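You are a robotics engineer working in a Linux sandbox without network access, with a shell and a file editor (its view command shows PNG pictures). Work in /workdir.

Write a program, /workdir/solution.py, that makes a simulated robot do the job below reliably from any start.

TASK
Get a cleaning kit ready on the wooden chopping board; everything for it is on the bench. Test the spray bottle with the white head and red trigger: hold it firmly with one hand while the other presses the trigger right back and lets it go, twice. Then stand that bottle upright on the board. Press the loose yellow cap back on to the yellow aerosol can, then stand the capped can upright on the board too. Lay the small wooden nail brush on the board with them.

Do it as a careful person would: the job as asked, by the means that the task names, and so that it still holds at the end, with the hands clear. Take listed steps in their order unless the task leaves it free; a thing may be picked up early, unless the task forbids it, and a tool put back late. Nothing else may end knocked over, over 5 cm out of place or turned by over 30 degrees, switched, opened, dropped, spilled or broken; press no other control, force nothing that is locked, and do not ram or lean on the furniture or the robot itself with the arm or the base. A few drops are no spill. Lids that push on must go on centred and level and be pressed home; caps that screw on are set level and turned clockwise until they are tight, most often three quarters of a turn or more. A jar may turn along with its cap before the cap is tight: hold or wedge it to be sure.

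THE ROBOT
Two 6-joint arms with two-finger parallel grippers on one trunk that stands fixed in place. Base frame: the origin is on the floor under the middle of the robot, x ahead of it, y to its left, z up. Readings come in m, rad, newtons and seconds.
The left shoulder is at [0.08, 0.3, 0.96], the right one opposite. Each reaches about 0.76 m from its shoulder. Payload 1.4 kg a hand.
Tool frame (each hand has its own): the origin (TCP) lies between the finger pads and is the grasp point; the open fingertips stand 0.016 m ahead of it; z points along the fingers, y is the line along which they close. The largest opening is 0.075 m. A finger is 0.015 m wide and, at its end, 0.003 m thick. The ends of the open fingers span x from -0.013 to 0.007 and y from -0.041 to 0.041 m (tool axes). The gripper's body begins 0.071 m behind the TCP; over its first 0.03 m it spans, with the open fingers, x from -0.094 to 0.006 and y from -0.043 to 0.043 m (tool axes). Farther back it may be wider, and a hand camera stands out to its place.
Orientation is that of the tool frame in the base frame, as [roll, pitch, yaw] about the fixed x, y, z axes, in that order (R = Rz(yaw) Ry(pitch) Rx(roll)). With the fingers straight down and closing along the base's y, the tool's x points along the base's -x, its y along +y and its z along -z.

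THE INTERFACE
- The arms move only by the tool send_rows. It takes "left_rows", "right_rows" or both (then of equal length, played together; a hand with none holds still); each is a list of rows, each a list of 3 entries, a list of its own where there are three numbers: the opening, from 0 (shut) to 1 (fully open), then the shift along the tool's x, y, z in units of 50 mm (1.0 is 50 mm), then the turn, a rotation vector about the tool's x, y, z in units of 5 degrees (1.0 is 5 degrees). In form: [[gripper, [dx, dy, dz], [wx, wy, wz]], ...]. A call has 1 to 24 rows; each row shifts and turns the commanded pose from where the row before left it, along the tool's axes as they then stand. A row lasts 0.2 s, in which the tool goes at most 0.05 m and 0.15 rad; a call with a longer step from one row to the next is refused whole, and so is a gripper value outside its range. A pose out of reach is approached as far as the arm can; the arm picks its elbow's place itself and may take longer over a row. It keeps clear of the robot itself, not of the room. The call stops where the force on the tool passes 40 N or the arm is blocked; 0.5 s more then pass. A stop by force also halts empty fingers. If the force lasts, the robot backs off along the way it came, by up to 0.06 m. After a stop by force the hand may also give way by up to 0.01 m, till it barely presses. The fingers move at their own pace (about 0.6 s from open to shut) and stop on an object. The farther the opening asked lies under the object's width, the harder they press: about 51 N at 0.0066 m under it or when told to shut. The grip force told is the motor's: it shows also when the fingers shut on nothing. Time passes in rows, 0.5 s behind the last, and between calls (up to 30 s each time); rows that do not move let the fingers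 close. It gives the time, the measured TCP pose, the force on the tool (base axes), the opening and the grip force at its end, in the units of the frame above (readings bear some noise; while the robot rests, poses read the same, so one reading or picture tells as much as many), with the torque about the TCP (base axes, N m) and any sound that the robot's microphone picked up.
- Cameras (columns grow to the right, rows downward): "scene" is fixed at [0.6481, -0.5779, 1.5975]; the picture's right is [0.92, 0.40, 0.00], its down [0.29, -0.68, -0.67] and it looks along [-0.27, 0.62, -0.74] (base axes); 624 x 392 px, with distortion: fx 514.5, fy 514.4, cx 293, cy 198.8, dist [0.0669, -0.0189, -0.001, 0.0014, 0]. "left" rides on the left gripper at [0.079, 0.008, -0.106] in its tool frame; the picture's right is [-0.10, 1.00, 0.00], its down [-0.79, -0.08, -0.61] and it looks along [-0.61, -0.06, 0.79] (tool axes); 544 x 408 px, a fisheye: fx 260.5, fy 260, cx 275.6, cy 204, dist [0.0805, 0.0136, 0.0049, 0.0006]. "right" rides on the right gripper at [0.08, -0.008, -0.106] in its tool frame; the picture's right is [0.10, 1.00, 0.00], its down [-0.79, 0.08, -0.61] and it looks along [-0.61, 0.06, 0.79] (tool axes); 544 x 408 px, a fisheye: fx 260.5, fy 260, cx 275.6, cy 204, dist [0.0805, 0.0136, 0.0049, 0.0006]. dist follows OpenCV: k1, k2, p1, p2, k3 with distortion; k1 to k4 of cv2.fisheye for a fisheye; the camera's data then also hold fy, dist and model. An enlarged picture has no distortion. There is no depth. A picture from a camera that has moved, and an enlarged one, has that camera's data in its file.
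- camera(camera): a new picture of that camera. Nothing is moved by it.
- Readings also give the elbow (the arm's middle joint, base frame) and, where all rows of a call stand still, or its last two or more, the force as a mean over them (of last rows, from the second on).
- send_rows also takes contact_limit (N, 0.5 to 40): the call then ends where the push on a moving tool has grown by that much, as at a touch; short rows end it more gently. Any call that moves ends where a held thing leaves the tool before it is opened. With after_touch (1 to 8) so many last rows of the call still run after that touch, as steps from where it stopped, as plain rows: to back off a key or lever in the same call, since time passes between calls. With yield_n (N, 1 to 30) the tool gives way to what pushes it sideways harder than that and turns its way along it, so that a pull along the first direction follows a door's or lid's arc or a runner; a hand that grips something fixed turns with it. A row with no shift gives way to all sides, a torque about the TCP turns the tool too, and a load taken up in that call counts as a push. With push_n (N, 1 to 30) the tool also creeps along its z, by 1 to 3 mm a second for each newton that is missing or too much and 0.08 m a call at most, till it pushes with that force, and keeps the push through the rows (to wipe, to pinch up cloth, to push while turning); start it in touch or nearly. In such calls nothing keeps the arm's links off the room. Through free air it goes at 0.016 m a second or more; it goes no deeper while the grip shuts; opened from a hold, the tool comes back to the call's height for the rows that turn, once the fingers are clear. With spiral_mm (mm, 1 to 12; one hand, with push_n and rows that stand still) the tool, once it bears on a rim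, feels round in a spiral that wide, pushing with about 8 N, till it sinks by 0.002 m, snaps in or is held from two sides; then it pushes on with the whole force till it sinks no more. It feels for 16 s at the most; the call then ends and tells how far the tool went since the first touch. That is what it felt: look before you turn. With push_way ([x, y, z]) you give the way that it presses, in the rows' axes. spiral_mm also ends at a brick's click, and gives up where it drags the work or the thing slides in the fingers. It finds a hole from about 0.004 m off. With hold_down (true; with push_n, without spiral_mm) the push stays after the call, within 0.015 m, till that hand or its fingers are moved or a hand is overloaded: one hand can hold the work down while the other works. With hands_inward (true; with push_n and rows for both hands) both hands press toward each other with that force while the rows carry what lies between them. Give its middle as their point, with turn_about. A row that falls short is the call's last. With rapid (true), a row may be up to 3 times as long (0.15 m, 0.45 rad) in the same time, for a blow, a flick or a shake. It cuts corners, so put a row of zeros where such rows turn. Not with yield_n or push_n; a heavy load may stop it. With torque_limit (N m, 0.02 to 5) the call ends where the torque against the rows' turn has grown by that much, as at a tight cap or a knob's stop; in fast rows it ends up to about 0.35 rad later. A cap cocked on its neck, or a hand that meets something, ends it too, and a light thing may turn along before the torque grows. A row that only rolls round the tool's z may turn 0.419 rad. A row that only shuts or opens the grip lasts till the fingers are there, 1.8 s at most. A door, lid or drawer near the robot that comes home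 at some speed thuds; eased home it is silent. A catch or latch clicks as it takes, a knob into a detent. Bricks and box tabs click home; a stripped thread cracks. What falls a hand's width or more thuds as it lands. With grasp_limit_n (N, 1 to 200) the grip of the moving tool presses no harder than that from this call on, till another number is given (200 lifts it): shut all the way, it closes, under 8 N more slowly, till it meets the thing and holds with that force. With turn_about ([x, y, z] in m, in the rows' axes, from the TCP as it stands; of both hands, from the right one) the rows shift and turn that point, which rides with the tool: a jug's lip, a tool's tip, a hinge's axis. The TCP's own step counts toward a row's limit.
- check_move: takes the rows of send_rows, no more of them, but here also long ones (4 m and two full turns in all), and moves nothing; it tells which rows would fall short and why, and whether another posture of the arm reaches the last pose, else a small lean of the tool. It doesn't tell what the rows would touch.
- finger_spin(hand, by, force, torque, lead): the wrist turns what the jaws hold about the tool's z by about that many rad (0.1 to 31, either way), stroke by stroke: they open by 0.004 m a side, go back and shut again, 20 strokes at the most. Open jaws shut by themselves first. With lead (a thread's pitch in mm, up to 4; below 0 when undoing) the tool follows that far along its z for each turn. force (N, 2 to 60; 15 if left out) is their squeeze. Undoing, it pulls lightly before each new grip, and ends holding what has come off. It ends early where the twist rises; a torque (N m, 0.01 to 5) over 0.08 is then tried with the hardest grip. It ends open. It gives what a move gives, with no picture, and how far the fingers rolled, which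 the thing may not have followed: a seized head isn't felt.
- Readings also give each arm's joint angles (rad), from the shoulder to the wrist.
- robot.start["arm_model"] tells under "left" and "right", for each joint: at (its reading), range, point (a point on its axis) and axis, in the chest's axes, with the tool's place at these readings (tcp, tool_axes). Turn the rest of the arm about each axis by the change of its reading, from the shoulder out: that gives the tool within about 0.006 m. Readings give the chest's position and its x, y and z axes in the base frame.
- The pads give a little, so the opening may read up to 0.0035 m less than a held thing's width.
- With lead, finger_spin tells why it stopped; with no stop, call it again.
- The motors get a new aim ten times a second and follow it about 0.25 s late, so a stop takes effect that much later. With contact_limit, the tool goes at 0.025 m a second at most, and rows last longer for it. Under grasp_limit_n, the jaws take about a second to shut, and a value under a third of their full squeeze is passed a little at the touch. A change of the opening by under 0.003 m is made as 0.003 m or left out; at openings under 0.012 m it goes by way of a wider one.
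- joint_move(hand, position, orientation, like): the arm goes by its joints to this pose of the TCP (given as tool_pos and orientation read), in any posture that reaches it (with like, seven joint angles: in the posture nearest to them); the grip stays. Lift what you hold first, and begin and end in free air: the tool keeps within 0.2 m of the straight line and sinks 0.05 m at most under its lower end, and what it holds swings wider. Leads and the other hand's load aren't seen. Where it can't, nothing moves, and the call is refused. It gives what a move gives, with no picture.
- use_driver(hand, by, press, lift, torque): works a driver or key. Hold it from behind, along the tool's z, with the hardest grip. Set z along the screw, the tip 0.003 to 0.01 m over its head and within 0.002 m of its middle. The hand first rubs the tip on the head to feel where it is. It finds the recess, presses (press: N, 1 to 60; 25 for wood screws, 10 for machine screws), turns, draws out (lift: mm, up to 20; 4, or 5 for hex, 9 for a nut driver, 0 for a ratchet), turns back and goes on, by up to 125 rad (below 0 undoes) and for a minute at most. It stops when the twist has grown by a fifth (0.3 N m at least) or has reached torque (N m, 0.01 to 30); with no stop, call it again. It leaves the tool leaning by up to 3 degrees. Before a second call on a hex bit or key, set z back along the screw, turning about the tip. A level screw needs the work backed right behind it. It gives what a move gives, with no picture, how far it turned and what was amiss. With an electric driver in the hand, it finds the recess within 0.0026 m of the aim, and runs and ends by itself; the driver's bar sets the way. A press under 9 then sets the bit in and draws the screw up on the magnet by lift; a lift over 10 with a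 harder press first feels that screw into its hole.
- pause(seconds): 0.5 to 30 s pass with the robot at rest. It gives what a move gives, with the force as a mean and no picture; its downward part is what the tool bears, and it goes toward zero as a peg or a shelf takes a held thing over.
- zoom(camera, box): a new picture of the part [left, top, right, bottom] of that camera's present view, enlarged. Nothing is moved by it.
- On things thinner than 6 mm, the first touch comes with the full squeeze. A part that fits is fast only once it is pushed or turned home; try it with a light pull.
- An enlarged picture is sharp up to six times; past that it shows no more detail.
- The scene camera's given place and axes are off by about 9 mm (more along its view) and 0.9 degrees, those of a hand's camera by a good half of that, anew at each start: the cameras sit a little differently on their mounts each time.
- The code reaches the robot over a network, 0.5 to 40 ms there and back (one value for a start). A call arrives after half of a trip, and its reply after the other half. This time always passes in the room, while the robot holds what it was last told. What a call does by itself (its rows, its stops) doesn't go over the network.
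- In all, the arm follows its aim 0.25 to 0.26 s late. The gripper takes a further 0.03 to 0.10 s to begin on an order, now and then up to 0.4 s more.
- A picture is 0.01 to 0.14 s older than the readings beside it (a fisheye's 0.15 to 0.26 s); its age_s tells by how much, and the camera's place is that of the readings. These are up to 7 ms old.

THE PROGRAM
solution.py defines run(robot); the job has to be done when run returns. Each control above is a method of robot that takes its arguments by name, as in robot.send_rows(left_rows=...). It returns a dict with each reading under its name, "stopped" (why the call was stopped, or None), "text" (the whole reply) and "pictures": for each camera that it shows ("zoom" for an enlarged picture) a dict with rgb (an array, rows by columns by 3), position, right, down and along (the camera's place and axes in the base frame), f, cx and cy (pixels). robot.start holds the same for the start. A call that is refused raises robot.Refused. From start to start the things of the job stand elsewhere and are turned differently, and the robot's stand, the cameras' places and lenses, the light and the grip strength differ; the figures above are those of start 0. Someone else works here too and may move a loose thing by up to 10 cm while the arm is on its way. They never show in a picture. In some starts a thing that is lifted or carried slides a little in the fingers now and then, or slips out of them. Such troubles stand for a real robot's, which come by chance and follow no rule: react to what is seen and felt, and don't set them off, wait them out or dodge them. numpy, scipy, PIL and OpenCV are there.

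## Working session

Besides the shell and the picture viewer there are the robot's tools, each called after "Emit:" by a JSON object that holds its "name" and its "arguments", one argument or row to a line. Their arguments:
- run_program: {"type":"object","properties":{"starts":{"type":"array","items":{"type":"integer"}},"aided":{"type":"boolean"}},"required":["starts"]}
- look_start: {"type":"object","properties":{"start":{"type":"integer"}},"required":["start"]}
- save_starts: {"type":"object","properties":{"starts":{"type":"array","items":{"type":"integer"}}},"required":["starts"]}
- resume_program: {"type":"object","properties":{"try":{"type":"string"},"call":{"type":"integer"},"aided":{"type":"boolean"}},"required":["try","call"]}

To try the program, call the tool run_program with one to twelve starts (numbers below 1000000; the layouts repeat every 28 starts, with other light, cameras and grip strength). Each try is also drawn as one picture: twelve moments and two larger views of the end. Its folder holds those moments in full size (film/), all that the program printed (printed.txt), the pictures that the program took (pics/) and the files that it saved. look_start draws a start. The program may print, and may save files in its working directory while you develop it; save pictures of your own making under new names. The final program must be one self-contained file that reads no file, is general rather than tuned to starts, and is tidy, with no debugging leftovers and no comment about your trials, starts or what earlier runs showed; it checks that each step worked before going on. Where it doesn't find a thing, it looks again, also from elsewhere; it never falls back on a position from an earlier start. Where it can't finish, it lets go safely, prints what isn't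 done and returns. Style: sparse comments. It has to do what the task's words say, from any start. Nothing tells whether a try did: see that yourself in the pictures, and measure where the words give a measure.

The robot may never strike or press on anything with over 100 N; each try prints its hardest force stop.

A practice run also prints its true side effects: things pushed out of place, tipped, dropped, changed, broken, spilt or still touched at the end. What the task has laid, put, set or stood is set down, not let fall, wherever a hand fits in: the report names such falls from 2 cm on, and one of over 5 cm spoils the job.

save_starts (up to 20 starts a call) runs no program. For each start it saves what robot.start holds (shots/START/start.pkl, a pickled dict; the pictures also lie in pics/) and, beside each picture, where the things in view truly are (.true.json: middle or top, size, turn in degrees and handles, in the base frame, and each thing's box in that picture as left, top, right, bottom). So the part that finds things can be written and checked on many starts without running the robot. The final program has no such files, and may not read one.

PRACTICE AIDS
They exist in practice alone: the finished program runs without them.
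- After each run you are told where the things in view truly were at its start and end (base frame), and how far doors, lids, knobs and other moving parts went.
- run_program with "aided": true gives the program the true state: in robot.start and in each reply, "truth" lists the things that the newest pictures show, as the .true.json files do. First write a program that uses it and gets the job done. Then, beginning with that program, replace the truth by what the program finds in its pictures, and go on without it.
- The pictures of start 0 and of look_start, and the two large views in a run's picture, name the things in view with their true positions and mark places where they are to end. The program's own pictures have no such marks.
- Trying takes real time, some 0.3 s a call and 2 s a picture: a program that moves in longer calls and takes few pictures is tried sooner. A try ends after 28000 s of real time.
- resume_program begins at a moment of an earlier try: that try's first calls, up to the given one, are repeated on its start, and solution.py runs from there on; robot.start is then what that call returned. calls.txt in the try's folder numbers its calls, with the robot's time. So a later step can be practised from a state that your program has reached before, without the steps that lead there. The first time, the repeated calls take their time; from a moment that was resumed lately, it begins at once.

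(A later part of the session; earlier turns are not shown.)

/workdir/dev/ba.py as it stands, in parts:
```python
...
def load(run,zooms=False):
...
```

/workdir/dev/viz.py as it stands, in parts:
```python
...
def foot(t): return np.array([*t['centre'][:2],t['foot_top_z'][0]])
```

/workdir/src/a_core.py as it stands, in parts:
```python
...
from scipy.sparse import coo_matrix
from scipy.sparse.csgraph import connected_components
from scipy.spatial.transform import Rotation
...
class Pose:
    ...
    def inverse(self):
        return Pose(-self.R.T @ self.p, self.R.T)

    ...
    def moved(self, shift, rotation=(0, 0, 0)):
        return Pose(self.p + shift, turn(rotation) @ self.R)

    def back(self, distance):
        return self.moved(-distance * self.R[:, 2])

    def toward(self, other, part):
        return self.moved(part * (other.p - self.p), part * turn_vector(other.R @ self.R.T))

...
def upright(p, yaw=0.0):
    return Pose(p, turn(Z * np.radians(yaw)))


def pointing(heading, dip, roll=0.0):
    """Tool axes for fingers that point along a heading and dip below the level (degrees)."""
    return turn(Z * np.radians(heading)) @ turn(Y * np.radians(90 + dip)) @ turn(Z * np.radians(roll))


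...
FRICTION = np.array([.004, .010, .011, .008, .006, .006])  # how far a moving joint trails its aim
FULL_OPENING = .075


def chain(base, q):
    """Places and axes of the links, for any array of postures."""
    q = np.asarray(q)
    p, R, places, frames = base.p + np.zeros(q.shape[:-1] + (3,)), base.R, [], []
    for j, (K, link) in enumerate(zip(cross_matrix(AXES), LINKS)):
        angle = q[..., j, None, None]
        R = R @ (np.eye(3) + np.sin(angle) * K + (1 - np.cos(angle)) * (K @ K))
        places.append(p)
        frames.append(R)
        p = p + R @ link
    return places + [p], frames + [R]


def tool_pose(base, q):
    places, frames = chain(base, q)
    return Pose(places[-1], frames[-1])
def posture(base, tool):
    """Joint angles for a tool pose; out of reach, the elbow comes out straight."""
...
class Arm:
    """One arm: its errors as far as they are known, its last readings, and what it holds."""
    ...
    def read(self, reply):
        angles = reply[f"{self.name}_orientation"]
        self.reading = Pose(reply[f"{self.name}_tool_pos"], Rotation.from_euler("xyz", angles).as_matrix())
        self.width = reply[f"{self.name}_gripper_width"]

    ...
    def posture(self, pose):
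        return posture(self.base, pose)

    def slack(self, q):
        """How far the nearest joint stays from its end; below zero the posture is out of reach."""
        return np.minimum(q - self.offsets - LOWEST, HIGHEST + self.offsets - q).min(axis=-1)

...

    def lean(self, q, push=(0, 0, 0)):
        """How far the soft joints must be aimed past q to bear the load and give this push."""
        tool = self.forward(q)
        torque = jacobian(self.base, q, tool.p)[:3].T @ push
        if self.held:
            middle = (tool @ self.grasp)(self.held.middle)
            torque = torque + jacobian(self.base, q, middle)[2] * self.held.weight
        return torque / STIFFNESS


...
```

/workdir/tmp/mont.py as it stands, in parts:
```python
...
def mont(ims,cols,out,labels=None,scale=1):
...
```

```bash
cd /workdir && cat src/c_motion.py && cat dev/build.sh dev/harness.py solution.py dev/viz.py tmp/mont.py tmp/ov.py
```

```text
# ---------------------------------------------------------------- moving

SURVEY = [(.30, .30, .98, 0, 78, 0), (.30, .44, 1.03, 40, 45, 0), (.34, .50, 1.10, 10, 15, 0),
          (.36, .42, 1.17, 20, 42, 0), (.33, .30, 1.16, 0, 54, 45), (.52, .32, 1.22, 35, 22, 0),
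          (.45, .27, 1.19, 22, 45, -35), (.40, .18, 1.18, 20, 50, 0), (.36, .12, 1.19, 0, 25, 0),
          (.29, .13, 1.07, -5, 48, 0), (.29, .27, 1.13, 18, 54, 0)]


class Body:
    """Moves the arms in true coordinates and takes their pictures."""

    def __init__(self, robot):
        self.robot = robot
        self.arms = self.left, self.right = [Arm(name, robot.start) for name in ("left", "right")]
        self.landmarks = None
        self.heard = ""

    def send(self, aims, rest=0, **options):
        """Plays commanded poses, {arm: poses}; tells why it was stopped, if it was."""
        count = max(map(len, aims.values())) + rest
        aims = {arm: (poses + (poses[-1:] or [arm.command]) * count)[:count] for arm, poses in aims.items()}
        for first in range(0, count, 24):
            ways = {arm: [arm.command] + poses[first:first + 24] for arm, poses in aims.items()}
            rows = {f"{arm.name}_rows": [[arm.opening, (a.local(b.p) / .05).tolist(),
                                          (np.degrees(turn_vector(a.R.T @ b.R)) / 5).tolist()]
                                         for a, b in zip(way, way[1:])] for arm, way in ways.items()}
            reply = self.robot.send_rows(**rows, **options)
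            self.heard += reply["text"]
            for arm in self.arms:
                arm.read(reply)
            for arm, way in ways.items():
                arm.command = way[-1]
            if reply["stopped"]:
                return reply["stopped"]
        return None

    def line(self, arm, start, goal):
        distance, angle = start.gap(goal)
        count = int(max(distance / .01, angle / .05)) + 2
        return np.array([arm.posture(start.toward(goal, part)) for part in np.linspace(0, 1, count)])

    def aims_along(self, arm, path, speed):
        """Commanded poses that take an arm through these postures, allowing for load and friction."""
        poses = [arm.forward(q) for q in path]
        steps = np.array([a.gap(b) for a, b in zip(poses, poses[1:])]) / [.2 * speed, min(.09, .9 * speed)]
        time = np.r_[0, np.cumsum(steps.max(axis=1) + 1e-6)]
        part = np.linspace(0, 1, int(time[-1]) + 3)
        eased = time[-1] * (part - .45 * np.sin(2 * np.pi * part) / (2 * np.pi))
        qs = np.array([np.interp(eased, time, joint) for joint in path.T]).T
        aims, lead = [], np.clip(arm.aimed - arm.q - arm.lean(arm.q), -FRICTION, FRICTION)
        for before, q in zip(qs, qs[1:]):
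            lead = np.clip(lead + 4 * (q - before), -FRICTION, FRICTION)
            aims += steps_to(aims[-1] if aims else arm.command, arm.aim_for(q + lead + arm.lean(q)))
        return aims

    def follow(self, paths, speed=.15, rest=0):
        return self.send({arm: self.aims_along(arm, path, speed) for arm, path in paths.items()}, rest)

    def straight(self, arm, goal, speed=.06, rest=0):
        return self.follow({arm: self.line(arm, arm.pose, goal)}, speed, rest)

    def settle(self, arm, goal, within=.0015, tries=4):
        wanted = arm.posture(goal)
        for _ in range(tries):
            distance, angle = arm.pose.gap(goal)
            if distance < within and angle < 10 * within:
                break
            error = wanted - arm.q
            lead = np.sign(error) * (arm.aimed - arm.q - arm.lean(arm.q))
            take_up = np.sign(error) * np.maximum(.6 * FRICTION - lead, 0) * (np.abs(error) > .002)
            self.send({arm: steps_to(arm.command, arm.aim_for(arm.aimed + error + take_up))})

    def grip(self, arm, width, **options):
        arm.opening = float(np.clip(width / FULL_OPENING, 0, 1))
        self.send({arm: []}, rest=2, **options)

    def look(self, arm):
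        view = View(self.robot.camera(camera=arm.name)["pictures"][arm.name], arm)
        if self.landmarks:
            self.landmarks.locate(view)
            arm.play = view.play
        else:
            arm.note_mount(view.given)
        view.readings = [(a, a.reading, a.width) for a in self.arms]
        return view

    def enlarge(self, view, points, border=12):
        pixels = view.project(points)
        low, high = np.clip([pixels.min(axis=0) - border, pixels.max(axis=0) + border], 0, view.size)
        if (high - low).min() < border:
            return view
        reply = self.robot.zoom(camera=view.arm.name, box=[int(v) for v in (*low, *high)])
        close = View(reply["pictures"]["zoom"], view.arm)
        close.pose, close.readings = view.pose, view.readings
        return close

    def survey(self):
        views = []
        for x, y, z, inward, dip, roll in SURVEY:
            self.follow({arm: self.line(arm, arm.pose, Pose([x, arm.side * y, z],
                                                            pointing(-arm.side * inward, dip, -arm.side * roll)))
                         for arm in self.arms}, rest=1)
            views += [self.look(arm) for arm in self.arms]
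        self.landmarks = Landmarks(views, self.arms)
        return views


def steps_to(start, goal):
    distance, angle = start.gap(goal)
    count = int(max(distance / .048, angle / .145)) + 1
    return [start.toward(goal, (i + 1) / count) for i in range(count)]
cd /workdir; cat src/*.py > dev/main.py
import sys,pickle,time,io,traceback,contextlib,numpy as np
np.set_printoptions(precision=4,suppress=True,linewidth=200)
class Rec:
    def __init__(s,robot,n=0): s.r=robot; s.n=n; s.start=robot.start; s.Refused=robot.Refused; s.truth={}; s.log=[]; s.note(robot.start); s.t=0
    def note(s,r):
        for t in r.get('truth',[]): s.truth[t['name']]=t
    def __getattr__(s,n):
        if n.startswith('__'): raise AttributeError(n)
        def f(**k):
            s.n+=1; r=getattr(s.r,n)(**k); s.note(r); s.t=r.get('t',s.t)
            s.log.append((s.n,n,k,{a:b for a,b in r.items() if a!='pictures'}))
            if n not in('camera','zoom'):
                extra=[l for l in r['text'].split('\n') if not l.startswith(('t:','left_','right_','chest')) and 'allow a turn' not in l]
                if extra: print('   !!',s.n,extra)
            return r
        return f
def save(obj,name):
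    b=getattr(obj,'body',obj) if not isinstance(obj,dict) else obj['body']
    r=b.robot; b.robot=None
    try: pickle.dump(obj,open(name,'wb'))
    finally: b.robot=r
def wrap(fn):
    def run(robot):
        r=Rec(robot); t=time.time()
        with open('out.txt','w',buffering=1) as f, contextlib.redirect_stdout(f):
            try: fn(r)
            except Exception: traceback.print_exc(file=f); print('EXC',file=sys.__stdout__)
            print('real',round(time.time()-t))
        pickle.dump(r.log,open('log.pkl','wb'))
        print(open('out.txt').read()[-150:])
    return run
import sys; sys.path.insert(0,'/workdir/dev')
from main import *
import harness
@harness.wrap
def run(robot):
    B=Body(robot); V=B.survey(); T=robot.truth; L,R=B.arms
    for a in B.arms: print(a.offsets,a.mount_error.p,a.base.p,turn_vector(a.base.R))
    Zs=[]
    def go(a,p,o):
        g=Pose(p,pointing(*o)); assert a.slack(a.posture(g))>0,(p,o)
        B.straight(a,g,.15); e=[(a.pose.p-g.p)*1e3]
        
        B.send({a:[]},1); v=B.look(a); print(np.round(e,1).tolist(),'play',(a.play*1e3).round(1)); return v
    def box(n,lo,hi,r):
        t=T[n];return np.array([[t['centre'][0]+i*r,t['centre'][1]+j*r,t['foot_top_z'][0]+k] for i,j in((1,0),(-1,0),(0,1),(0,-1)) for k in(lo,hi)])
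    def zo(v,tag,P): Zs.append((tag,B.enlarge(v,P,5)))
    b=np.array(T['citrus spray bottle']['centre']); c=np.array(T['wood polish can']['centre'])
    go(R,[.32,-.42,1.10],(20,40))
    v=go(R,[b[0]-.03,b[1]-.22,1.07],(62,10)); zo(v,'bottle',box('citrus spray bottle',0,.245,.05));zo(v,'head',box('citrus spray bottle',.13,.245,.05)); zo(v,'cap',box('can cap',0,.04,.03)); zo(v,'can',box('wood polish can',0,.24,.03));zo(v,'cantop',box('wood polish can',.18,.24,.03))
    v=go(R,[.42,-.36,1.09],(35,20)); zo(v,'bottle',box('citrus spray bottle',0,.245,.05));zo(v,'head',box('citrus spray bottle',.13,.245,.05));zo(v,'cantop',box('wood polish can',.18,.24,.03))
    v=go(R,[.38,b[1]-.01,1.11],(0,20)); zo(v,'bottle',box('citrus spray bottle',0,.245,.05));zo(v,'head',box('citrus spray bottle',.13,.245,.05));zo(v,'cantop',box('wood polish can',.18,.24,.03))
    v=go(L,[.57,.13,1.09],(-83,5)); zo(v,'bottle',box('citrus spray bottle',0,.245,.05));zo(v,'head',box('citrus spray bottle',.13,.245,.05));zo(v,'cantop',box('wood polish can',.18,.24,.03))
    v=go(L,[.57,.13,1.03],(-70,25)); zo(v,'bottle',box('citrus spray bottle',0,.245,.05));zo(v,'can',box('wood polish can',0,.1,.03))
    go(R,[.38,-.33,1.1],(20,30));v=go(R,[.42,-.31,.935],(45,35));zo(v,'cap',box('can cap',0,.04,.03));zo(v,'can',box('wood polish can',0,.1,.03));go(R,[.38,-.33,1.1],(20,30))
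    hand=lambda: R.pose(np.array([[x,y,z] for x in(-.1,.09) for y in(-.05,.05) for z in(-.2,.02)]))
    go(R,[.38,-.15,1.16],(0,20));go(R,[.52,-.14,1.22],(0,0))
    v=go(L,[.46,.10,1.28],(-80,5)); zo(v,'hand',hand())
    go(R,[.52,-.18,1.22],(0,0,90));v=B.look(L); zo(v,'hand',hand())
    go(R,[.52,-.14,1.22],(0,0));go(R,[.52,-.1,1.22],(0,0,-90));v=B.look(L); zo(v,'hand',hand())
    harness.save(dict(body=B,V=V,Z=Zs,T=T),'data.pkl')
import sys,pickle; sys.path[:0]=['/workdir/dev','/workdir/tmp']
from main import *
from mont import mont
np.set_printoptions(precision=4,suppress=True,linewidth=200)
def rect(v,o,ax,ay,xr,yr,s=5,grid=10):
    xs=np.arange(xr[0],xr[1],1/s);ys=np.arange(yr[1],yr[0],-1/s)
    P=o+(xs[None,:,None]*ax+ys[:,None,None]*ay)/1e3; uv=np.float32(v.project(P))
    im=cv2.remap(v.rgb[:,:,::-1],uv[...,0],uv[...,1],cv2.INTER_CUBIC); g=im.copy()
    if not grid: return im
    for x in range(-400,400,grid):
        if xr[0]<=x<xr[1]: u=int((x-xr[0])*s); cv2.line(g,(u,0),(u,9999),(0,255,0),1)
        if yr[0]<x<=yr[1]: u=int((yr[1]-x)*s); cv2.line(g,(0,u),(9999,u),(0,255,0),1)
    im=cv2.addWeighted(im,.7,g,.3,0)
    for x in range(-400,400,grid):
        if xr[0]<=x<xr[1]: cv2.putText(im,str(x),(int((x-xr[0])*s)+1,10),0,.35,(255,255,0))
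        if yr[0]<x<=yr[1]: cv2.putText(im,str(x),(0,int((yr[1]-x)*s)-1),0,.35,(255,255,0))
    return im
def hcat(ims,out):
    h=max(i.shape[0] for i in ims); cv2.imwrite(out,np.hstack([np.pad(i,((0,h-i.shape[0]),(0,4),(0,0))) for i in ims]))
def foot(t): return np.array([*t['centre'][:2],t['foot_top_z'][0]])
import sys,cv2,numpy as np
def mont(ims,cols,out,labels=None,scale=1):
    h=max(i.shape[0] for i in ims); w=max(i.shape[1] for i in ims)
    rows=(len(ims)+cols-1)//cols
    M=np.zeros((rows*h,cols*w,3),np.uint8)
    for k,i in enumerate(ims):
        i=i.copy()
        if labels: cv2.putText(i,str(labels[k]),(5,20),0,0.6,(0,255,0),2)
        M[k//cols*h:k//cols*h+i.shape[0],k%cols*w:k%cols*w+i.shape[1]]=i
    if scale!=1: M=cv2.resize(M,None,fx=scale,fy=scale,interpolation=cv2.INTER_AREA if scale<1 else cv2.INTER_CUBIC)
    cv2.imwrite(out,M)
if __name__=='__main__':
    out=sys.argv[1]; cols=int(sys.argv[2]); sc=float(sys.argv[3]); fs=sys.argv[4:]
    mont([cv2.imread(f) for f in fs],cols,out,['/'.join(f.split('/')[-3::2]) for f in fs],sc)
import sys; sys.path.insert(0,'/workdir/dev'); sys.path.insert(0,'/workdir/tmp')
from lib import *
from mont import mont
def circ(c,r,z): 
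    a=np.linspace(0,2*np.pi,40); return np.c_[c[0]+r*np.cos(a),c[1]+r*np.sin(a),np.full(40,z)]
def rect(t,z):
    s=t['size'];R=rv(Z*np.radians(t['yaw']));c=np.array([[1,1],[1,-1],[-1,-1],[-1,1],[1,1]])*np.array(s[:2])/2
    P=np.vstack([np.linspace(a,b,10) for a,b in zip(c,c[1:])]); return np.c_[P,0*P[:,0]]@R.T+[*t['centre'][:2],z]
def curves(T):
    C=[]
    for n in ('wood polish can','can cap'):
        t=T[n]; z=t['foot_top_z']
        C+=[circ(t['centre'],.028,z[0]),circ(t['centre'],.028,z[1] if n=='can cap' else z[0]+.2)]
    for n in ('wooden board','nail brush','spray head'): C.append(rect(T[n],T[n]['foot_top_z'][1]))
    return C
if __name__=='__main__':
  ims=[]
  for run in ('006_start4','006_start3'):
    L=pickle.load(open(f'runs/{run}/log.pkl','rb')); T=truth(L[0][2]); I=[]
    for n,k,r in L:
        if 'left_tool_pos' in r: last=r
        if n=='camera' and k['camera']!='scene':
            h=k['camera'];c=Cam(r['pictures'][h]); im=c.rgb[:,:,::-1].copy()
            for P in curves(T): cv2.polylines(im,[(c.proj(P)*16).astype(np.int32)],False,(255,0,0),1,16,4)
            p,R=pose(last,h)
            for s in (-1,1): cv2.circle(im,tuple(c.proj(p+R@[0.005,s*last[h+'_gripper_width']/2,.016])[0].astype(int)),2,(0,0,255),-1)
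            I.append(im[::-1,::-1])
            if len(I) in (1,13): print(h,R.T@(c.p-p),(R.T@c.R).T,c.f,c.c,c.dist)
    ims+=[I[i] for i in (1,4,13,16)]
  mont(ims,4,'tmp/m0.png',None,.9)
```

View /workdir/start0/pics/000_scene.png

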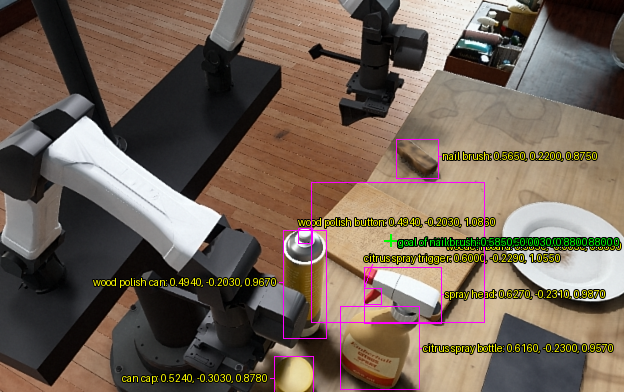

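```bash
cd /workdir && cat > tmp/lay.py <<'E'
import json,glob,numpy as np
for s in range(28):
    T={}
    for f in glob.glob(f'shots/{s}/pics/*.true.json'):
        d=json.load(open(f))
        for t in (d if isinstance(d,list) else d.get('things',d)): T[t['name']]=t
    o=f'{s:2d} '
    for n in ('citrus spray bottle','wood polish can','can cap','wooden board','nail brush'):
        t=T.get(n)
        o+= f"{n.split()[-1]} {t['centre'][0]:.3f} {t['centre'][1]:6.3f} {t.get('yaw',0) or 0:4.0f} | " if t else f"{n.split()[-1]} ----------------- | "
    print(o)
print(json.dumps(T['citrus spray bottle'])); print(list(T))
E
python tmp/lay.py; python - <<'E'
import sys; sys.path.insert(0,'/workdir/dev')
from viz import *
D=pickle.load(open('/workdir/runs/008_start4/data.pkl','rb'))
mont([v.rgb[::-1,::-1,::-1] for v in D['V']],6,'/workdir/tmp/m0.png',list(range(22)),.6)
mont([v.rgb[::-1,::-1,::-1] for t,v in D['Z']],7,'/workdir/tmp/m1.png',[f'{i} {t}' for i,(t,v) in enumerate(D['Z'])],.5)
E
```

```text
 0 bottle 0.616 -0.230   -5 | can 0.494 -0.203 -162 | cap 0.524 -0.303  -95 | board 0.585 -0.003  166 | brush 0.565  0.220  149 | 
 1 bottle 0.587 -0.136    3 | can 0.524 -0.065 -177 | cap 0.505 -0.219  -87 | board 0.539  0.155   90 | brush 0.504  0.383  163 | 
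 2 bottle 0.554 -0.168   -7 | can 0.429 -0.093  165 | cap 0.459 -0.238  -97 | board 0.548  0.091  173 | brush 0.622  0.236  -26 | 
 3 bottle 0.636 -0.142    5 | can 0.530 -0.136  135 | cap 0.558 -0.230  -85 | board 0.555  0.078  -97 | brush 0.580  0.283  166 | 
 4 bottle 0.579 -0.135    0 | can 0.478 -0.104 -109 | cap 0.493 -0.215  -90 | board 0.551  0.115  -90 | brush 0.534  0.395    6 | 
 5 bottle 0.587 -0.114    5 | can 0.459 -0.081  164 | cap 0.508 -0.201  -85 | board 0.515  0.140   73 | brush 0.556  0.385  -70 | 
 6 bottle 0.617 -0.156   -3 | can 0.491 -0.075   -6 | cap 0.527 -0.231  -93 | board 0.579  0.144 -113 | brush 0.547  0.387  -49 | 
 7 bottle 0.633 -0.179    0 | can 0.506 -0.168  150 | cap 0.547 -0.259  -90 | board 0.606  0.071  -90 | brush 0.634  0.283  -55 | 
 8 bottle 0.614 -0.146    1 | can 0.559 -0.067  164 | cap 0.530 -0.228  -89 | board 0.570  0.134  -83 | brush 0.563  0.335    3 | 
 9 bottle 0.575 -0.144    4 | can 0.479 -0.120  110 | cap 0.494 -0.229  -86 | board 0.524  0.069  -85 | brush 0.447  0.278  165 | 
10 bottle 0.552 -0.226   -4 | can 0.432 -0.200  -10 | cap 0.460 -0.299  -94 | board 0.545  0.025  -94 | brush 0.482  0.256  165 | 
11 bottle 0.559 -0.234   -4 | can 0.438 -0.191 -122 | cap 0.467 -0.308  -94 | board 0.537  0.049  -81 | brush 0.636  0.226    3 | 
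12 bottle 0.544 -0.080    2 | can 0.416 -0.066   86 | cap 0.460 -0.163  -88 | board 0.478  0.163 -115 | brush 0.552  0.389  157 | 
13 bottle 0.641 -0.165    3 | can 0.518 -0.100   87 | cap 0.560 -0.250  -87 | board 0.548  0.178  -85 | brush 0.603  0.380  -39 | 
14 bottle 0.541 -0.186    1 | can 0.434 -0.180  163 | cap 0.456 -0.268  -89 | board 0.490  0.104  -64 | brush 0.434  0.317   -5 | 
15 bottle 0.525 -0.160   -3 | can 0.426 -0.136   84 | cap 0.434 -0.234  -93 | board 0.487  0.191   -3 | brush 0.497  0.395 -143 | 
16 bottle 0.551 -0.130    1 | can 0.440 -0.066  167 | cap 0.466 -0.211  -89 | board 0.523  0.120  -89 | brush 0.542  0.295  -16 | 
17 bottle 0.620 -0.085    3 | can 0.518 -0.023  -36 | cap 0.538 -0.169  -87 | board 0.559  0.177    7 | brush 0.560  0.382  -47 | 
18 bottle 0.635 -0.195   -1 | can 0.521 -0.188   29 | cap 0.548 -0.274  -91 | board 0.628  0.027   87 | brush 0.607  0.317  -28 | 
19 bottle 0.604 -0.098    2 | can 0.490 -0.082  -69 | cap 0.520 -0.181  -88 | board 0.544  0.170   88 | brush 0.533  0.413  -41 | 
20 bottle 0.569 -0.176   -4 | can 0.474 -0.157 -110 | cap 0.478 -0.251  -94 | board 0.525  0.042   80 | brush 0.508  0.321   56 | 
21 bottle 0.608 -0.131    5 | can 0.475 -0.055   19 | cap 0.529 -0.218  -85 | board 0.524  0.135 -177 | brush 0.521  0.334  -47 | 
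22 bottle 0.565 -0.190   -3 | can 0.478 -0.113  -99 | cap 0.474 -0.265  -93 | board 0.553  0.061  -93 | brush 0.539  0.378   -4 | 
23 bottle 0.611 -0.121    1 | can 0.498 -0.112  -96 | cap 0.526 -0.203  -89 | board 0.573  0.094  -78 | brush 0.492  0.303   19 | 
24 bottle 0.619 -0.109    3 | can 0.486 -0.117 -174 | cap 0.537 -0.193  -87 | board 0.552  0.107 -172 | brush 0.525  0.419  -88 | 
25 bottle 0.637 -0.083   -6 | can 0.527 -0.052  -67 | cap 0.543 -0.153  -96 | board 0.616  0.155  -93 | brush 0.572  0.388 -132 | 
26 bottle 0.634 -0.103    6 | can 0.502 -0.065 -120 | cap 0.557 -0.192  -84 | board 0.581  0.143  -84 | brush 0.542  0.349 -136 | 
27 bottle 0.541 -0.237   -4 | can 0.440 -0.160  -84 | cap 0.449 -0.311  -94 | board 0.473  0.036   87 | brush 0.587  0.219 -166 | 
{"name": "citrus spray bottle", "centre": [0.541, -0.237, 0.951], "size": [0.09, 0.054, 0.2], "yaw": -4.0, "tilt": 0, "foot_top_z": [0.851, 1.05], "box": [-59, 253, -8, 343]}
['citrus spray bottle', 'citrus spray trigger', 'board', 'wood polish can', 'nail brush', 'can cap', 'wood polish button', 'spray head', 'bench middle drawer', 'wooden board', 'bench left drawer', 'lot card', 'wooden spoon', 'slate', 'bench right drawer', 'dinner plate']
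```

View /workdir/tmp/m0.png

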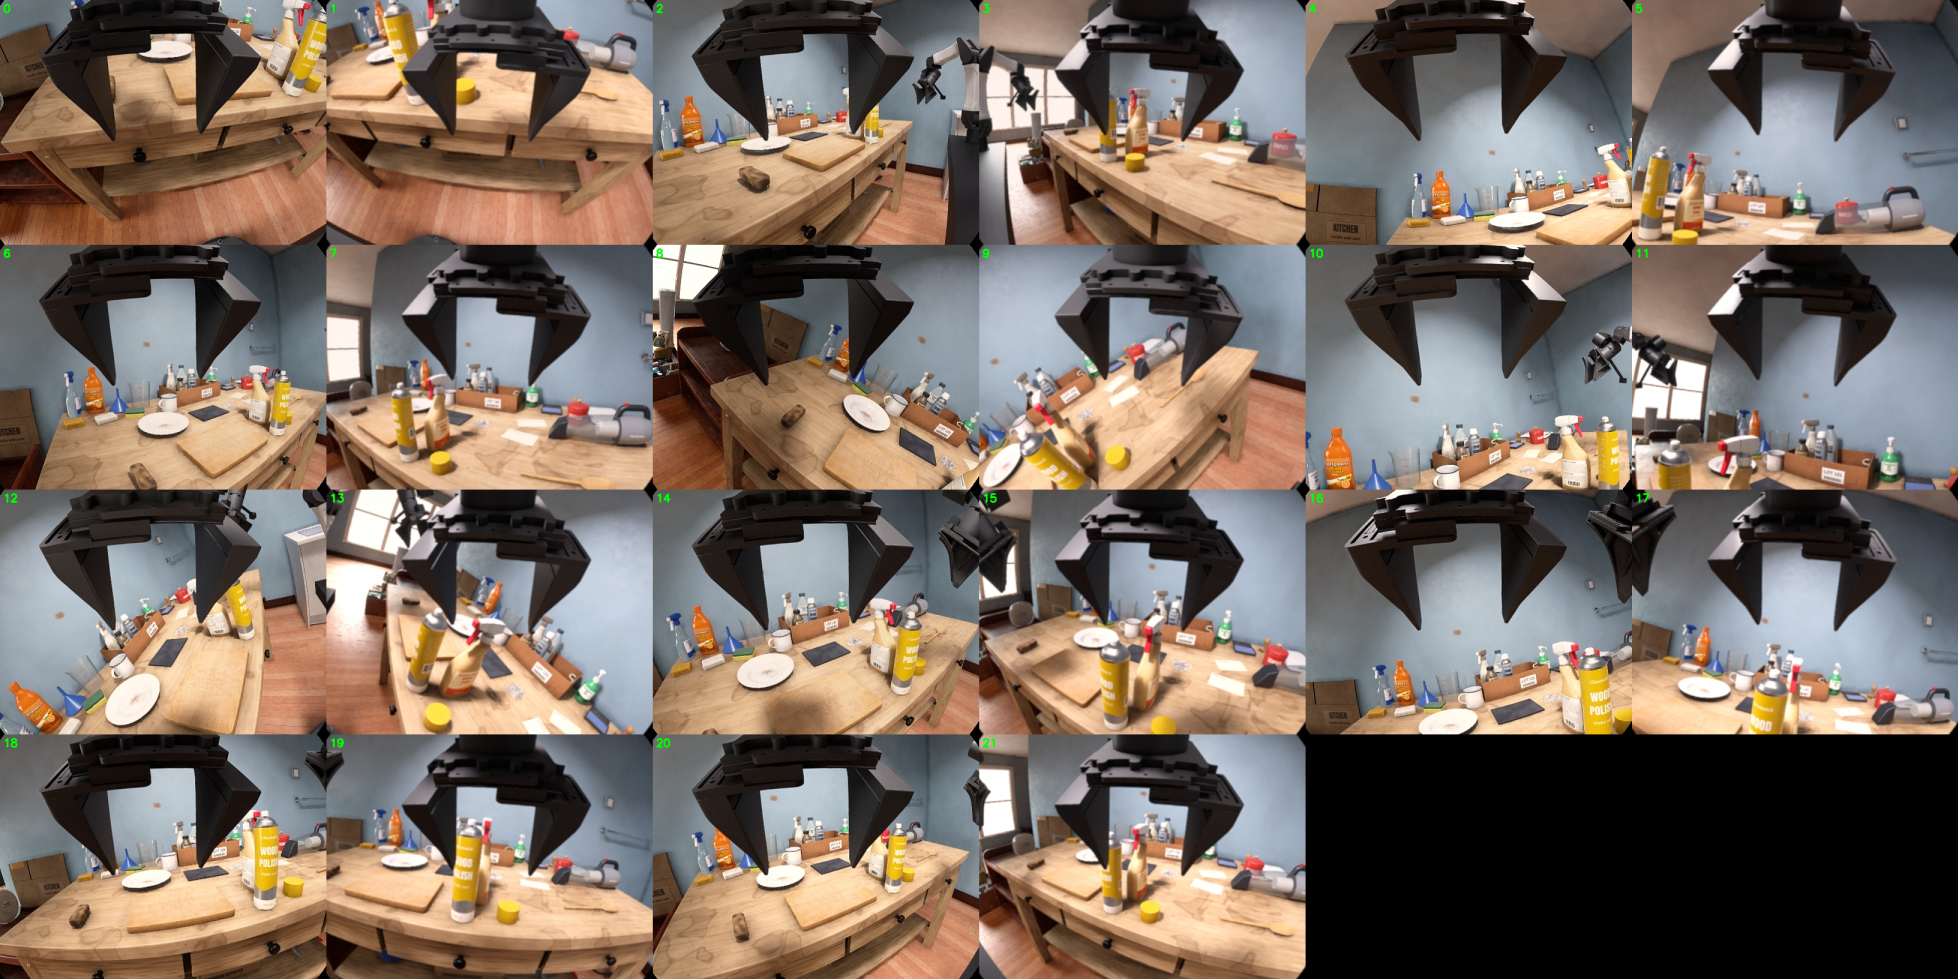

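View /workdir/tmp/m1.png

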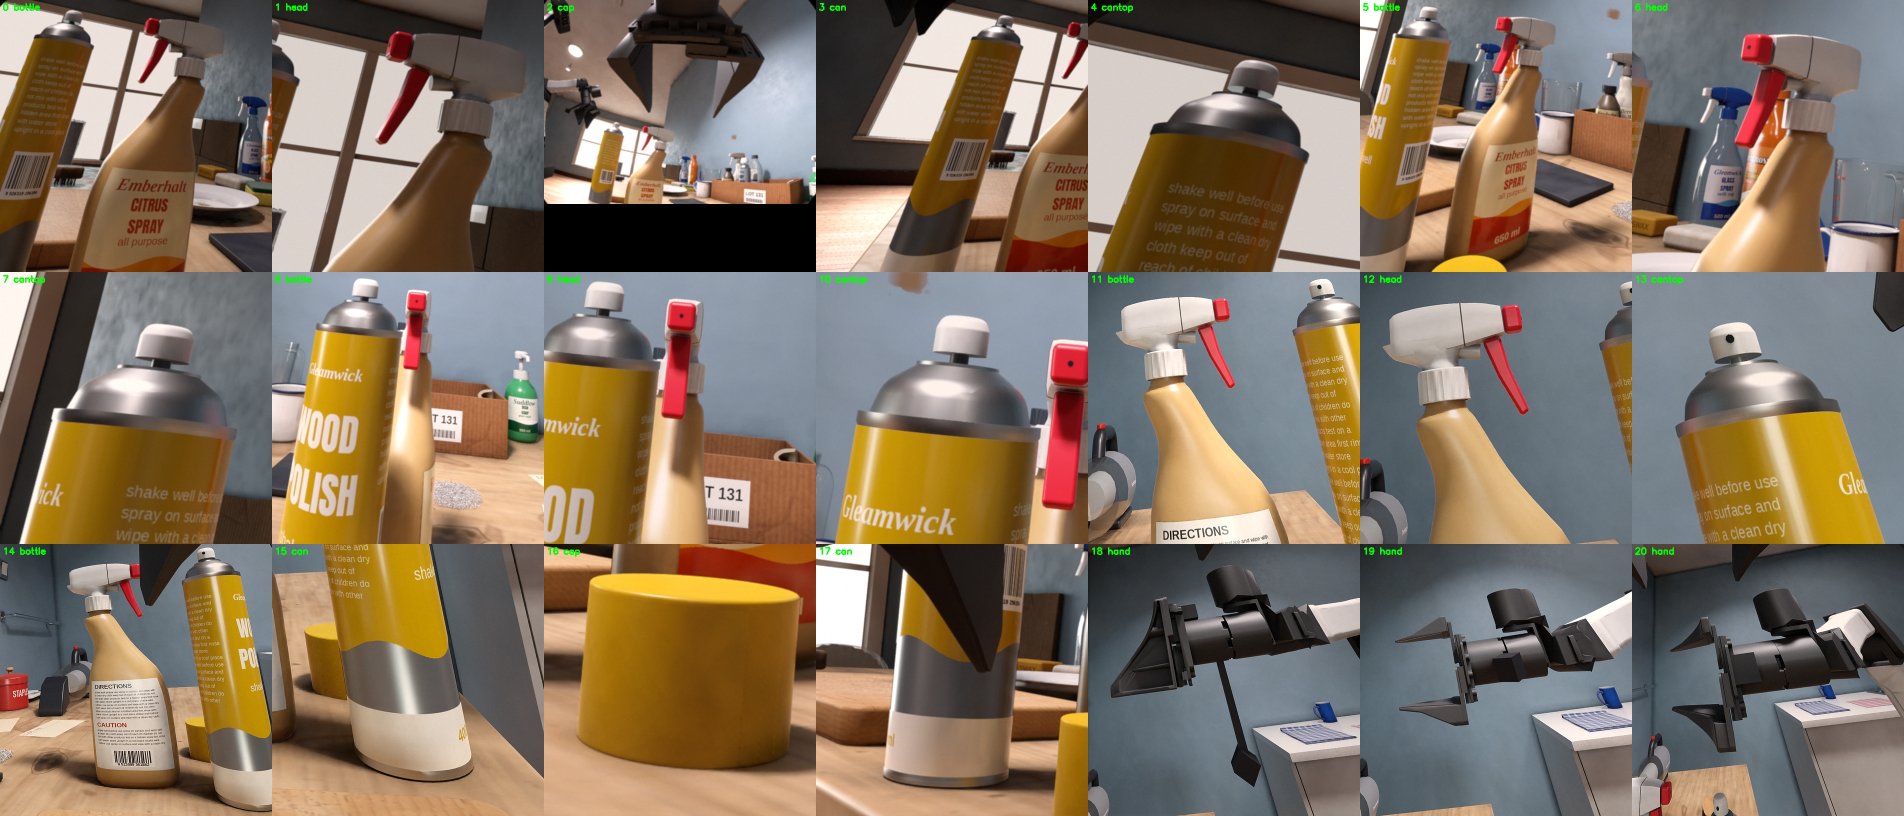

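```bash
cd /workdir && cat > src/b_things.py <<'E'


# ---------------------------------------------------------------- things

def outside(a, b):
    return np.hypot(np.maximum(a, 0), np.maximum(b, 0)) + np.minimum(np.maximum(a, b), 0)


class Part:
    """A solid given by its level sections: height, least x, greatest x and half width, in mm."""

    def __init__(self, colour, roundness, *sections):
        self.colour, self.roundness = colour, roundness
        self.z, low, high, wide = np.array(sections, float).T / 1000
        self.sections = (low + high) / 2, (high - low) / 2, wide
        angles = (np.arange(96) + .5) * np.pi / 48
        ring = np.array([(1 - roundness) * np.sign(v) + roundness * v for v in (np.cos(angles), np.sin(angles))])
        lengths = np.hypot(*(ring - np.roll(ring, 1, axis=1)) * [[self.sections[1].max()], [wide.max()]])
        spaced = np.linspace(0, lengths.sum(), int(np.clip(lengths.sum() / .004, 24, 80)), endpoint=False)
        u, v = (np.interp(spaced, np.cumsum(lengths), side, period=lengths.sum()) for side in ring)
        z = np.unique(np.hstack([np.linspace(a, b, int((b - a) / .007) + 2) for a, b in zip(self.z, self.z[1:])]))
        x, long, wide = self.section(z[:, None])
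        self.rings = np.stack(np.broadcast_arrays(x + long * u, wide * v, z[:, None]), axis=-1)

    def section(self, z):
        return [np.interp(z, self.z, values) for values in self.sections]

    def distance(self, points):
        x, y, z = np.moveaxis(points, -1, 0)
        middle, long, wide = self.section(z)
        corner = self.roundness * np.minimum(long, wide)
        return outside(outside(np.abs(x - middle) - long + corner, np.abs(y) - wide + corner) - corner,
                       np.maximum(self.z[0] - z, z - self.z[-1]))


class Thing:
    """Its origin is the middle of its foot."""

    def __init__(self, name, weight, middle, *parts):
        self.name, self.weight, self.middle, self.parts = name, weight, middle * Z, parts
        self.shell = np.vstack([part.rings[[*range(0, len(part.rings) - 2, 4), -1], ::5].reshape(-1, 3)
                                for part in parts])
        self.pose = None

    def distance(self, points):
        local = self.pose.local(points)
        return np.min([part.distance(local) for part in self.parts], axis=0)


def turned(colour, *profile):
    return Part(colour, 1, *[(z, -radius, radius, radius) for z, radius in profile])


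def make_things():
    bottle = Thing("spray bottle", 5.0, .07,
                   Part("tan", .8, (0, -43, 43, 25), (4, -45, 45, 27), (88, -45, 45, 27), (108, -40.5, 41.5, 25),
                        (118, -32.5, 38.5, 23), (128, -23.5, 34.5, 21), (138, -14.5, 33.5, 19), (148, -7.5, 34.5, 17),
                        (158, -2.5, 38.5, 16.5), (173, 5.5, 42.5, 16), (180, 9.5, 36.5, 13.5)),
                   Part("white", 1, (183, 7.5, 39.5, 16), (202, 7.5, 39.5, 16)),
                   Part("white", .4, (215, -19.5, 57, 14), (241, -19.5, 52, 12)),
                   Part("red", .3, (218, -31.5, -20.5, 8), (235, -31.5, -20.5, 8)),
                   Part("red", .3, (173, -27.5, -21.5, 6), (197, -19.5, -11.5, 6), (216, -16.5, -5.5, 6)))
    can = Thing("can", 3.0, .1,
                turned("white", (0, 28), (28, 28)), turned("grey", (28, 28), (62, 28)),
                turned("yellow", (62, 28), (195, 28)), turned("grey", (195, 28), (199, 28), (200, 24.5), (218, 13)),
                turned("white", (221, 8.5), (233, 8.5)))
    cap = Thing("cap", .1, .02, turned("yellow", (0, 28.5), (40, 28)))
    brush = Thing("nail brush", .5, .02, Part("brown", .4, (0, -47.5, 47.5, 18), (34, -47.5, 47.5, 18)))
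    board = Thing("board", 6.0, .011, Part("wood", .1, (0, -130, 130, 90), (22, -130, 130, 90)))
    return bottle, can, cap, brush, board
E
python - <<'E'
s=open('/workdir/src/a_core.py').read()
s=s.replace('''FULL_OPENING = .075

''','''FULL_OPENING = .075


def balls(*rows):
    """Rows of balls from a first to a last one (x, y, z and radius in mm), with their number."""
    return np.vstack([np.linspace(first, last, count) for first, last, count in rows]) / 1000


LINK_BALLS = [(1, balls(((0, 0, 50, 42), (0, 0, 264, 48), 5))),
              (2, balls(((-50, 0, 30, 42), (-60, 0, 245, 36), 6))),
              (3, balls(((-35, 0, 35, 34), (-60, 0, 74, 40), 2))),
              (6, balls(((-44, 0, -168, 34), (-44, 0, -110, 33), 3))),
              (6, balls(*[((x, -36, -80, 14), (x, 36, -80, 14), 4) for x in (-6, -45, -84)])),
              (6, balls(((0, 0, -124, 9), (54, 0, -120, 12), 4), ((84, 0, -116, 26),) * 2 + (1,)))]
FINGER_BALLS = balls(((4, 2, 13, 3), (-3, 14, -62, 12), 7), ((-3, 2, 13, 3), (-50, 8, -44, 8), 6),
                     ((-30, 14, -60, 12), (-88, 14, -64, 12), 4))

''')
s=s.replace('''    def lean(self, q, push=(0, 0, 0)):''','''    def solids(self, q, width):
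        """The arm and what it holds, as groups of balls: their centres and their radii."""
        places, frames = chain(self.base, q)
        groups = LINK_BALLS + [(6, (FINGER_BALLS + [0, width / 2, 0, 0]) * [1, side, 1, 1]) for side in (1, -1)]
        if self.held:
            groups.append((6, np.pad(self.grasp(self.held.shell), ((0, 0), (0, 1)))))
        return [(places[link][..., None, :] + group[:, :3] @ frames[link].mT, group[:, 3]) for link, group in groups]

    def balls(self, q, width=None):
        centres, radii = zip(*self.solids(q, self.width if width is None else width))
        return np.concatenate(centres, axis=-2), np.concatenate(radii)

    def lean(self, q, push=(0, 0, 0)):''')
open('/workdir/src/a_core.py','w').write(s)

s=open('/workdir/src/c_motion.py').read()
s=s.replace('''            for arm, way in ways.items():
                arm.command = way[-1]
            if reply["stopped"]:''','''            for arm, way in ways.items():
                arm.command = arm.reading if reply["stopped"] else way[-1]
            if reply["stopped"]:''')
open('/workdir/src/c_motion.py','w').write(s)
E
cat > src/d_room.py <<'E'


# ---------------------------------------------------------------- finding ways

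def between(a, b, step=.025):
    return np.linspace(a, b, int(np.abs((b - a) * [1, 1, 1, .6, .5, .3]).max() / step) + 2)


class Room:
    """What the arms have to keep clear of."""

    MARGIN = .018

    def __init__(self, arms, things, bench):
        self.arms, self.things, self.bench = arms, things, bench
        self.random = np.random.default_rng(0)

    def clearances(self, arm, path, width=None, ignore=()):
        """The gap to each obstacle (rows) at each posture (columns)."""
        centres, radii = arm.balls(np.atleast_2d(path), width)
        gaps = [centres[..., 2] - self.bench]
        gaps += [thing.distance(centres) for thing in self.things if thing.pose and thing not in (arm.held, *ignore)]
        for other in self.arms:
            if other not in (arm, *ignore):
                others, sizes = other.balls(other.q)
                apart = cdist(centres.reshape(-1, 3), others[sizes > 0]) - sizes[sizes > 0]
                gaps.append(apart.min(axis=1).reshape(centres.shape[:2]))
        own = np.hypot(*(centres[:, 11:, :2] - arm.base.p[:2]).T).T - radii[11:] - .08
        return np.vstack([(np.array(gaps) - radii).min(axis=2), own.min(axis=1)])

    def route(self, arm, goal, start=None, ignore=(), samples=(0, 60, 400)):
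        """A free way between two poses of the tool, as postures; a load is kept upright and low."""
        start = start or arm.pose
        ends = np.array([arm.posture(start), arm.posture(goal)])
        if arm.slack(ends[1]) < 0:
            return None
        at_ends = self.clearances(arm, ends, ignore=ignore)

        def free(path):
            away = cdist([start.p, goal.p], chain(arm.base, path)[0][-1])
            wanted = np.minimum(self.MARGIN, (at_ends[:, :, None] - .002 + .15 * away).min(axis=1))
            return (self.clearances(arm, path, ignore=ignore) > wanted).all(axis=0)

        for count in samples:
            nodes = np.array([arm.posture(self.waypoint(arm, start, goal)) for _ in range(count)]).reshape(-1, 6)
            nodes = nodes[arm.slack(nodes) > .02]
            nodes = np.vstack([ends, nodes[free(nodes)] if len(nodes) else nodes])
            places = chain(arm.base, nodes)[0][-1]
            height = np.maximum(places[:, 2] - places[:2, 2].min(), 0) * (6 if arm.held else 0)
            cost = (cdist(places, places) + .06 * cdist(nodes, nodes) + .01) * (1 + height + height[:, None])
            checked = set()
            while len(checked) < 150:
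                before = dijkstra(cost, indices=1, return_predecessors=True)[1]
                if before[0] < 0:
                    break
                way = [0]
                while way[-1] != 1:
                    way.append(before[way[-1]])
                for a, b in zip(way, way[1:]):
                    if (a, b) not in checked:
                        checked.add((a, b))
                        if not free(between(nodes[a], nodes[b])).all():
                            cost[a, b] = cost[b, a] = 0
                            break
                else:
                    return np.vstack([between(nodes[a], nodes[b]) for a, b in zip(way, way[1:])])
        return None

    def waypoint(self, arm, start, goal):
        normal = self.random.normal
        pose = start.toward(goal, self.random.random())
        tipped = np.zeros(3) if arm.held else pose.R[:, 1] * normal(0, .25)
        return pose.moved(normal([-.02, 0, .05], [.07, .06, .07]), tipped + Z * normal(0, .25))
E
sed -i 's/^from scipy.sparse.csgraph import connected_components/from scipy.sparse.csgraph import connected_components, dijkstra\nfrom scipy.spatial.distance import cdist/' src/a_core.py
cat > dev/sim.py <<'E'
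# offline planning helpers with true layouts
import sys,json,glob,pickle,time; sys.path[:0]=['/workdir/dev','/workdir/tmp']
from main import *
np.set_printoptions(precision=3,suppress=True,linewidth=200)
NAMES=('citrus spray bottle','wood polish can','can cap','nail brush','wooden board')
def tpose(t): return upright([*t['centre'][:2],t['foot_top_z'][0]],t['yaw'])
def truth(s):
    T={}
    for f in glob.glob(f'/workdir/shots/{s}/pics/*.true.json'):
        d=json.load(open(f))
        for t in (d if isinstance(d,list) else d.get('things',d)): T[t['name']]=t
    return T
def world(s):
    st=pickle.load(open(f'/workdir/shots/{s}/start.pkl','rb')); T=truth(s)
    arms=[Arm(n,st) for n in('left','right')]; things=make_things()
    for t,n in zip(things,NAMES): t.pose=tpose(T[n])
    return Room(arms,things,things[0].pose.p[2])
E
sh dev/build.sh; cat > tmp/p1.py <<'E'
import sys; sys.path.insert(0,'/workdir/dev')
from sim import *
for s in range(28):
    W=world(s); L,R=W.arms; bottle,can,cap,brush,board=W.things; o=f'{s:2d}'; t0=time.time()
    for h in (30,45,60,75,90):
        g=bottle.pose@Pose([.0135,0,.148],pointing(h,5)); q=R.posture(g); R.held=None; R.width=.075
        c=W.clearances(R,[q,R.posture(g.back(.05))],ignore=(bottle,)).min()
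        o+=f' | {h}: sl {R.slack(q):5.2f} c {c*1e3:3.0f}'
        if h in(45,60,75) and R.slack(q)>0:
            R.held,R.grasp,R.width=bottle,g.inverse()@bottle.pose,.04
            goal=Pose([min(board.pose.p[0]-.03,.52),board.pose.p[1]-.03,g.p[2]+.05],pointing(50,5))
            p=W.route(R,goal,g.moved(.025*Z),ignore=(L,))
            if p is None: o+=' none      '
            else: P=chain(R.base,p)[0][-1]; o+=f' up {(P[:,2].max()-g.p[2])*1e3:3.0f} {(P[:,0].min()-can.pose.p[0])*1e3:4.0f}'
    print(o,round(time.time()-t0,1))
E
python tmp/p1.py
```

```text
 0 | 30: sl  0.86 c  -9 | 45: sl  0.76 c   8 up 144   26 | 60: sl  0.45 c  13 none       | 75: sl  0.17 c  34 up 157   26 | 90: sl -0.79 c -25 1.3
 1 | 30: sl  0.86 c   8 | 45: sl  0.80 c   8 none       | 60: sl  0.48 c  13 none       | 75: sl  0.20 c  33 up 131 -147 | 90: sl -0.59 c  -0 1.7
 2 | 30: sl  0.78 c   8 | 45: sl  0.82 c   8 up  97   60 | 60: sl  0.61 c  13 up  79   89 | 75: sl  0.31 c  34 up 122   89 | 90: sl  0.07 c  48 0.2
 3 | 30: sl  0.91 c -16 | 45: sl  0.73 c   5 up 136  -10 | 60: sl  0.43 c  13 none       | 75: sl  0.15 c  34 up 157  -10 | 90: sl -0.83 c  -8 1.3
 4 | 30: sl  0.82 c  -1 | 45: sl  0.87 c   8 up  99   42 | 60: sl  0.54 c  13 up  73   42 | 75: sl  0.25 c  35 up  94    1 | 90: sl -0.21 c  27 0.4
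 5 | 30: sl  0.82 c   8 | 45: sl  0.81 c   8 up  99   26 | 60: sl  0.49 c  13 up 129   26 | 75: sl  0.20 c  35 up 106   26 | 90: sl -0.51 c   0 0.4
 6 | 30: sl  0.87 c   8 | 45: sl  0.88 c   8 up 165  -16 | 60: sl  0.56 c  13 none       | 75: sl  0.27 c  35 up 218   -9 | 90: sl -0.21 c  26 1.6
 7 | 30: sl  0.88 c -11 | 45: sl  0.76 c   8 up  98   -9 | 60: sl  0.45 c  13 up  97   14 | 75: sl  0.18 c  35 up  94   14 | 90: sl -0.72 c -19 0.4
 8 | 30: sl  0.90 c   8 | 45: sl  0.81 c   8 none       | 60: sl  0.50 c  13 none       | 75: sl  0.21 c  34 up 131 -156 | 90: sl -0.44 c  -8 1.6
 9 | 30: sl  0.80 c  -7 | 45: sl  0.76 c   6 up  99   15 | 60: sl  0.45 c  14 none       | 75: sl  0.17 c  36 up 157   15 | 90: sl -0.79 c -19 1.2
10 | 30: sl  0.74 c  -9 | 45: sl  0.73 c   8 up  99   83 | 60: sl  0.42 c  13 up  73   83 | 75: sl  0.14 c  35 up  94   83 | 90: sl -0.95 c  22 0.2
11 | 30: sl  0.77 c   7 | 45: sl  0.71 c   8 up  97   41 | 60: sl  0.40 c  13 up  73   69 | 75: sl  0.13 c  35 up  94   69 | 90: sl -1.00 c  13 0.2
12 | 30: sl  0.81 c  -5 | 45: sl  0.85 c   8 up  99   32 | 60: sl  0.64 c  13 up  73   32 | 75: sl  0.33 c  35 up  94   32 | 90: sl  0.08 c  47 0.2
13 | 30: sl  0.97 c   8 | 45: sl  0.73 c   8 up 103  -66 | 60: sl  0.42 c  13 none       | 75: sl  0.15 c  34 up  70   -0 | 90: sl -0.88 c  -6 1.7
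14 | 30: sl  0.75 c -21 | 45: sl  0.73 c   3 up  99   26 | 60: sl  0.41 c  13 up  97   26 | 75: sl  0.13 c  35 up  94   26 | 90: sl -0.97 c   7 0.3
15 | 30: sl  0.71 c -13 | 45: sl  0.76 c   2 up  99   31 | 60: sl  0.55 c  14 up  97   31 | 75: sl  0.25 c  35 up  94   31 | 90: sl  0.05 c  42 0.3
16 | 30: sl  0.77 c   8 | 45: sl  0.82 c   8 up 136   53 | 60: sl  0.54 c  13 up 137   53 | 75: sl  0.25 c  35 up 106   53 | 90: sl -0.21 c  39 0.5
17 | 30: sl  0.94 c   8 | 45: sl  0.90 c   8 none       | 60: sl  0.58 c  13 none       | 75: sl  0.29 c  35 none       | 90: sl -0.21 c  21 2.1
18 | 30: sl  0.89 c -23 | 45: sl  0.75 c   7 up 144   -1 | 60: sl  0.44 c  13 none       | 75: sl  0.17 c  34 up 157   -1 | 90: sl -0.78 c -15 1.4
19 | 30: sl  0.86 c -10 | 45: sl  0.90 c   8 up  97   -1 | 60: sl  0.58 c  13 up  73   24 | 75: sl  0.28 c  35 up  94   24 | 90: sl -0.21 c  21 0.3
20 | 30: sl  0.82 c -20 | 45: sl  0.86 c  -5 up  99   21 | 60: sl  0.53 c  11 up 159   21 | 75: sl  0.24 c  28 up 106   21 | 90: sl -0.21 c  14 0.5
21 | 30: sl  0.92 c   8 | 45: sl  0.76 c   8 up 165  -21 | 60: sl  0.45 c  13 none       | 75: sl  0.17 c  35 up 218  -68 | 90: sl -0.76 c -17 1.5
22 | 30: sl  0.80 c   8 | 45: sl  0.80 c   8 up 144   42 | 60: sl  0.48 c  13 up 118 -119 | 75: sl  0.20 c  36 up 106    0 | 90: sl -0.63 c  26 0.6
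23 | 30: sl  0.85 c -19 | 45: sl  0.87 c   8 up 136   22 | 60: sl  0.55 c  13 none       | 75: sl  0.26 c  35 up 218  -17 | 90: sl -0.21 c   9 1.3
24 | 30: sl  0.92 c -13 | 45: sl  0.85 c   8 up  97   10 | 60: sl  0.53 c  13 up  73   34 | 75: sl  0.24 c  35 up  94   34 | 90: sl -0.21 c  -4 0.3
25 | 30: sl  0.92 c -11 | 45: sl  0.96 c   8 up 165  -46 | 60: sl  0.76 c  13 none       | 75: sl  0.45 c  35 none       | 90: sl  0.18 c  48 1.9
26 | 30: sl  0.96 c   8 | 45: sl  0.79 c   8 up 165  -22 | 60: sl  0.48 c  13 up 137   18 | 75: sl  0.20 c  34 up 248    5 | 90: sl -0.53 c -11 0.6
27 | 30: sl  0.74 c   8 | 45: sl  0.70 c   8 up  99    3 | 60: sl  0.39 c  13 none       | 75: sl  0.12 c  35 up 157    3 | 90: sl -1.04 c  28 1.4
```

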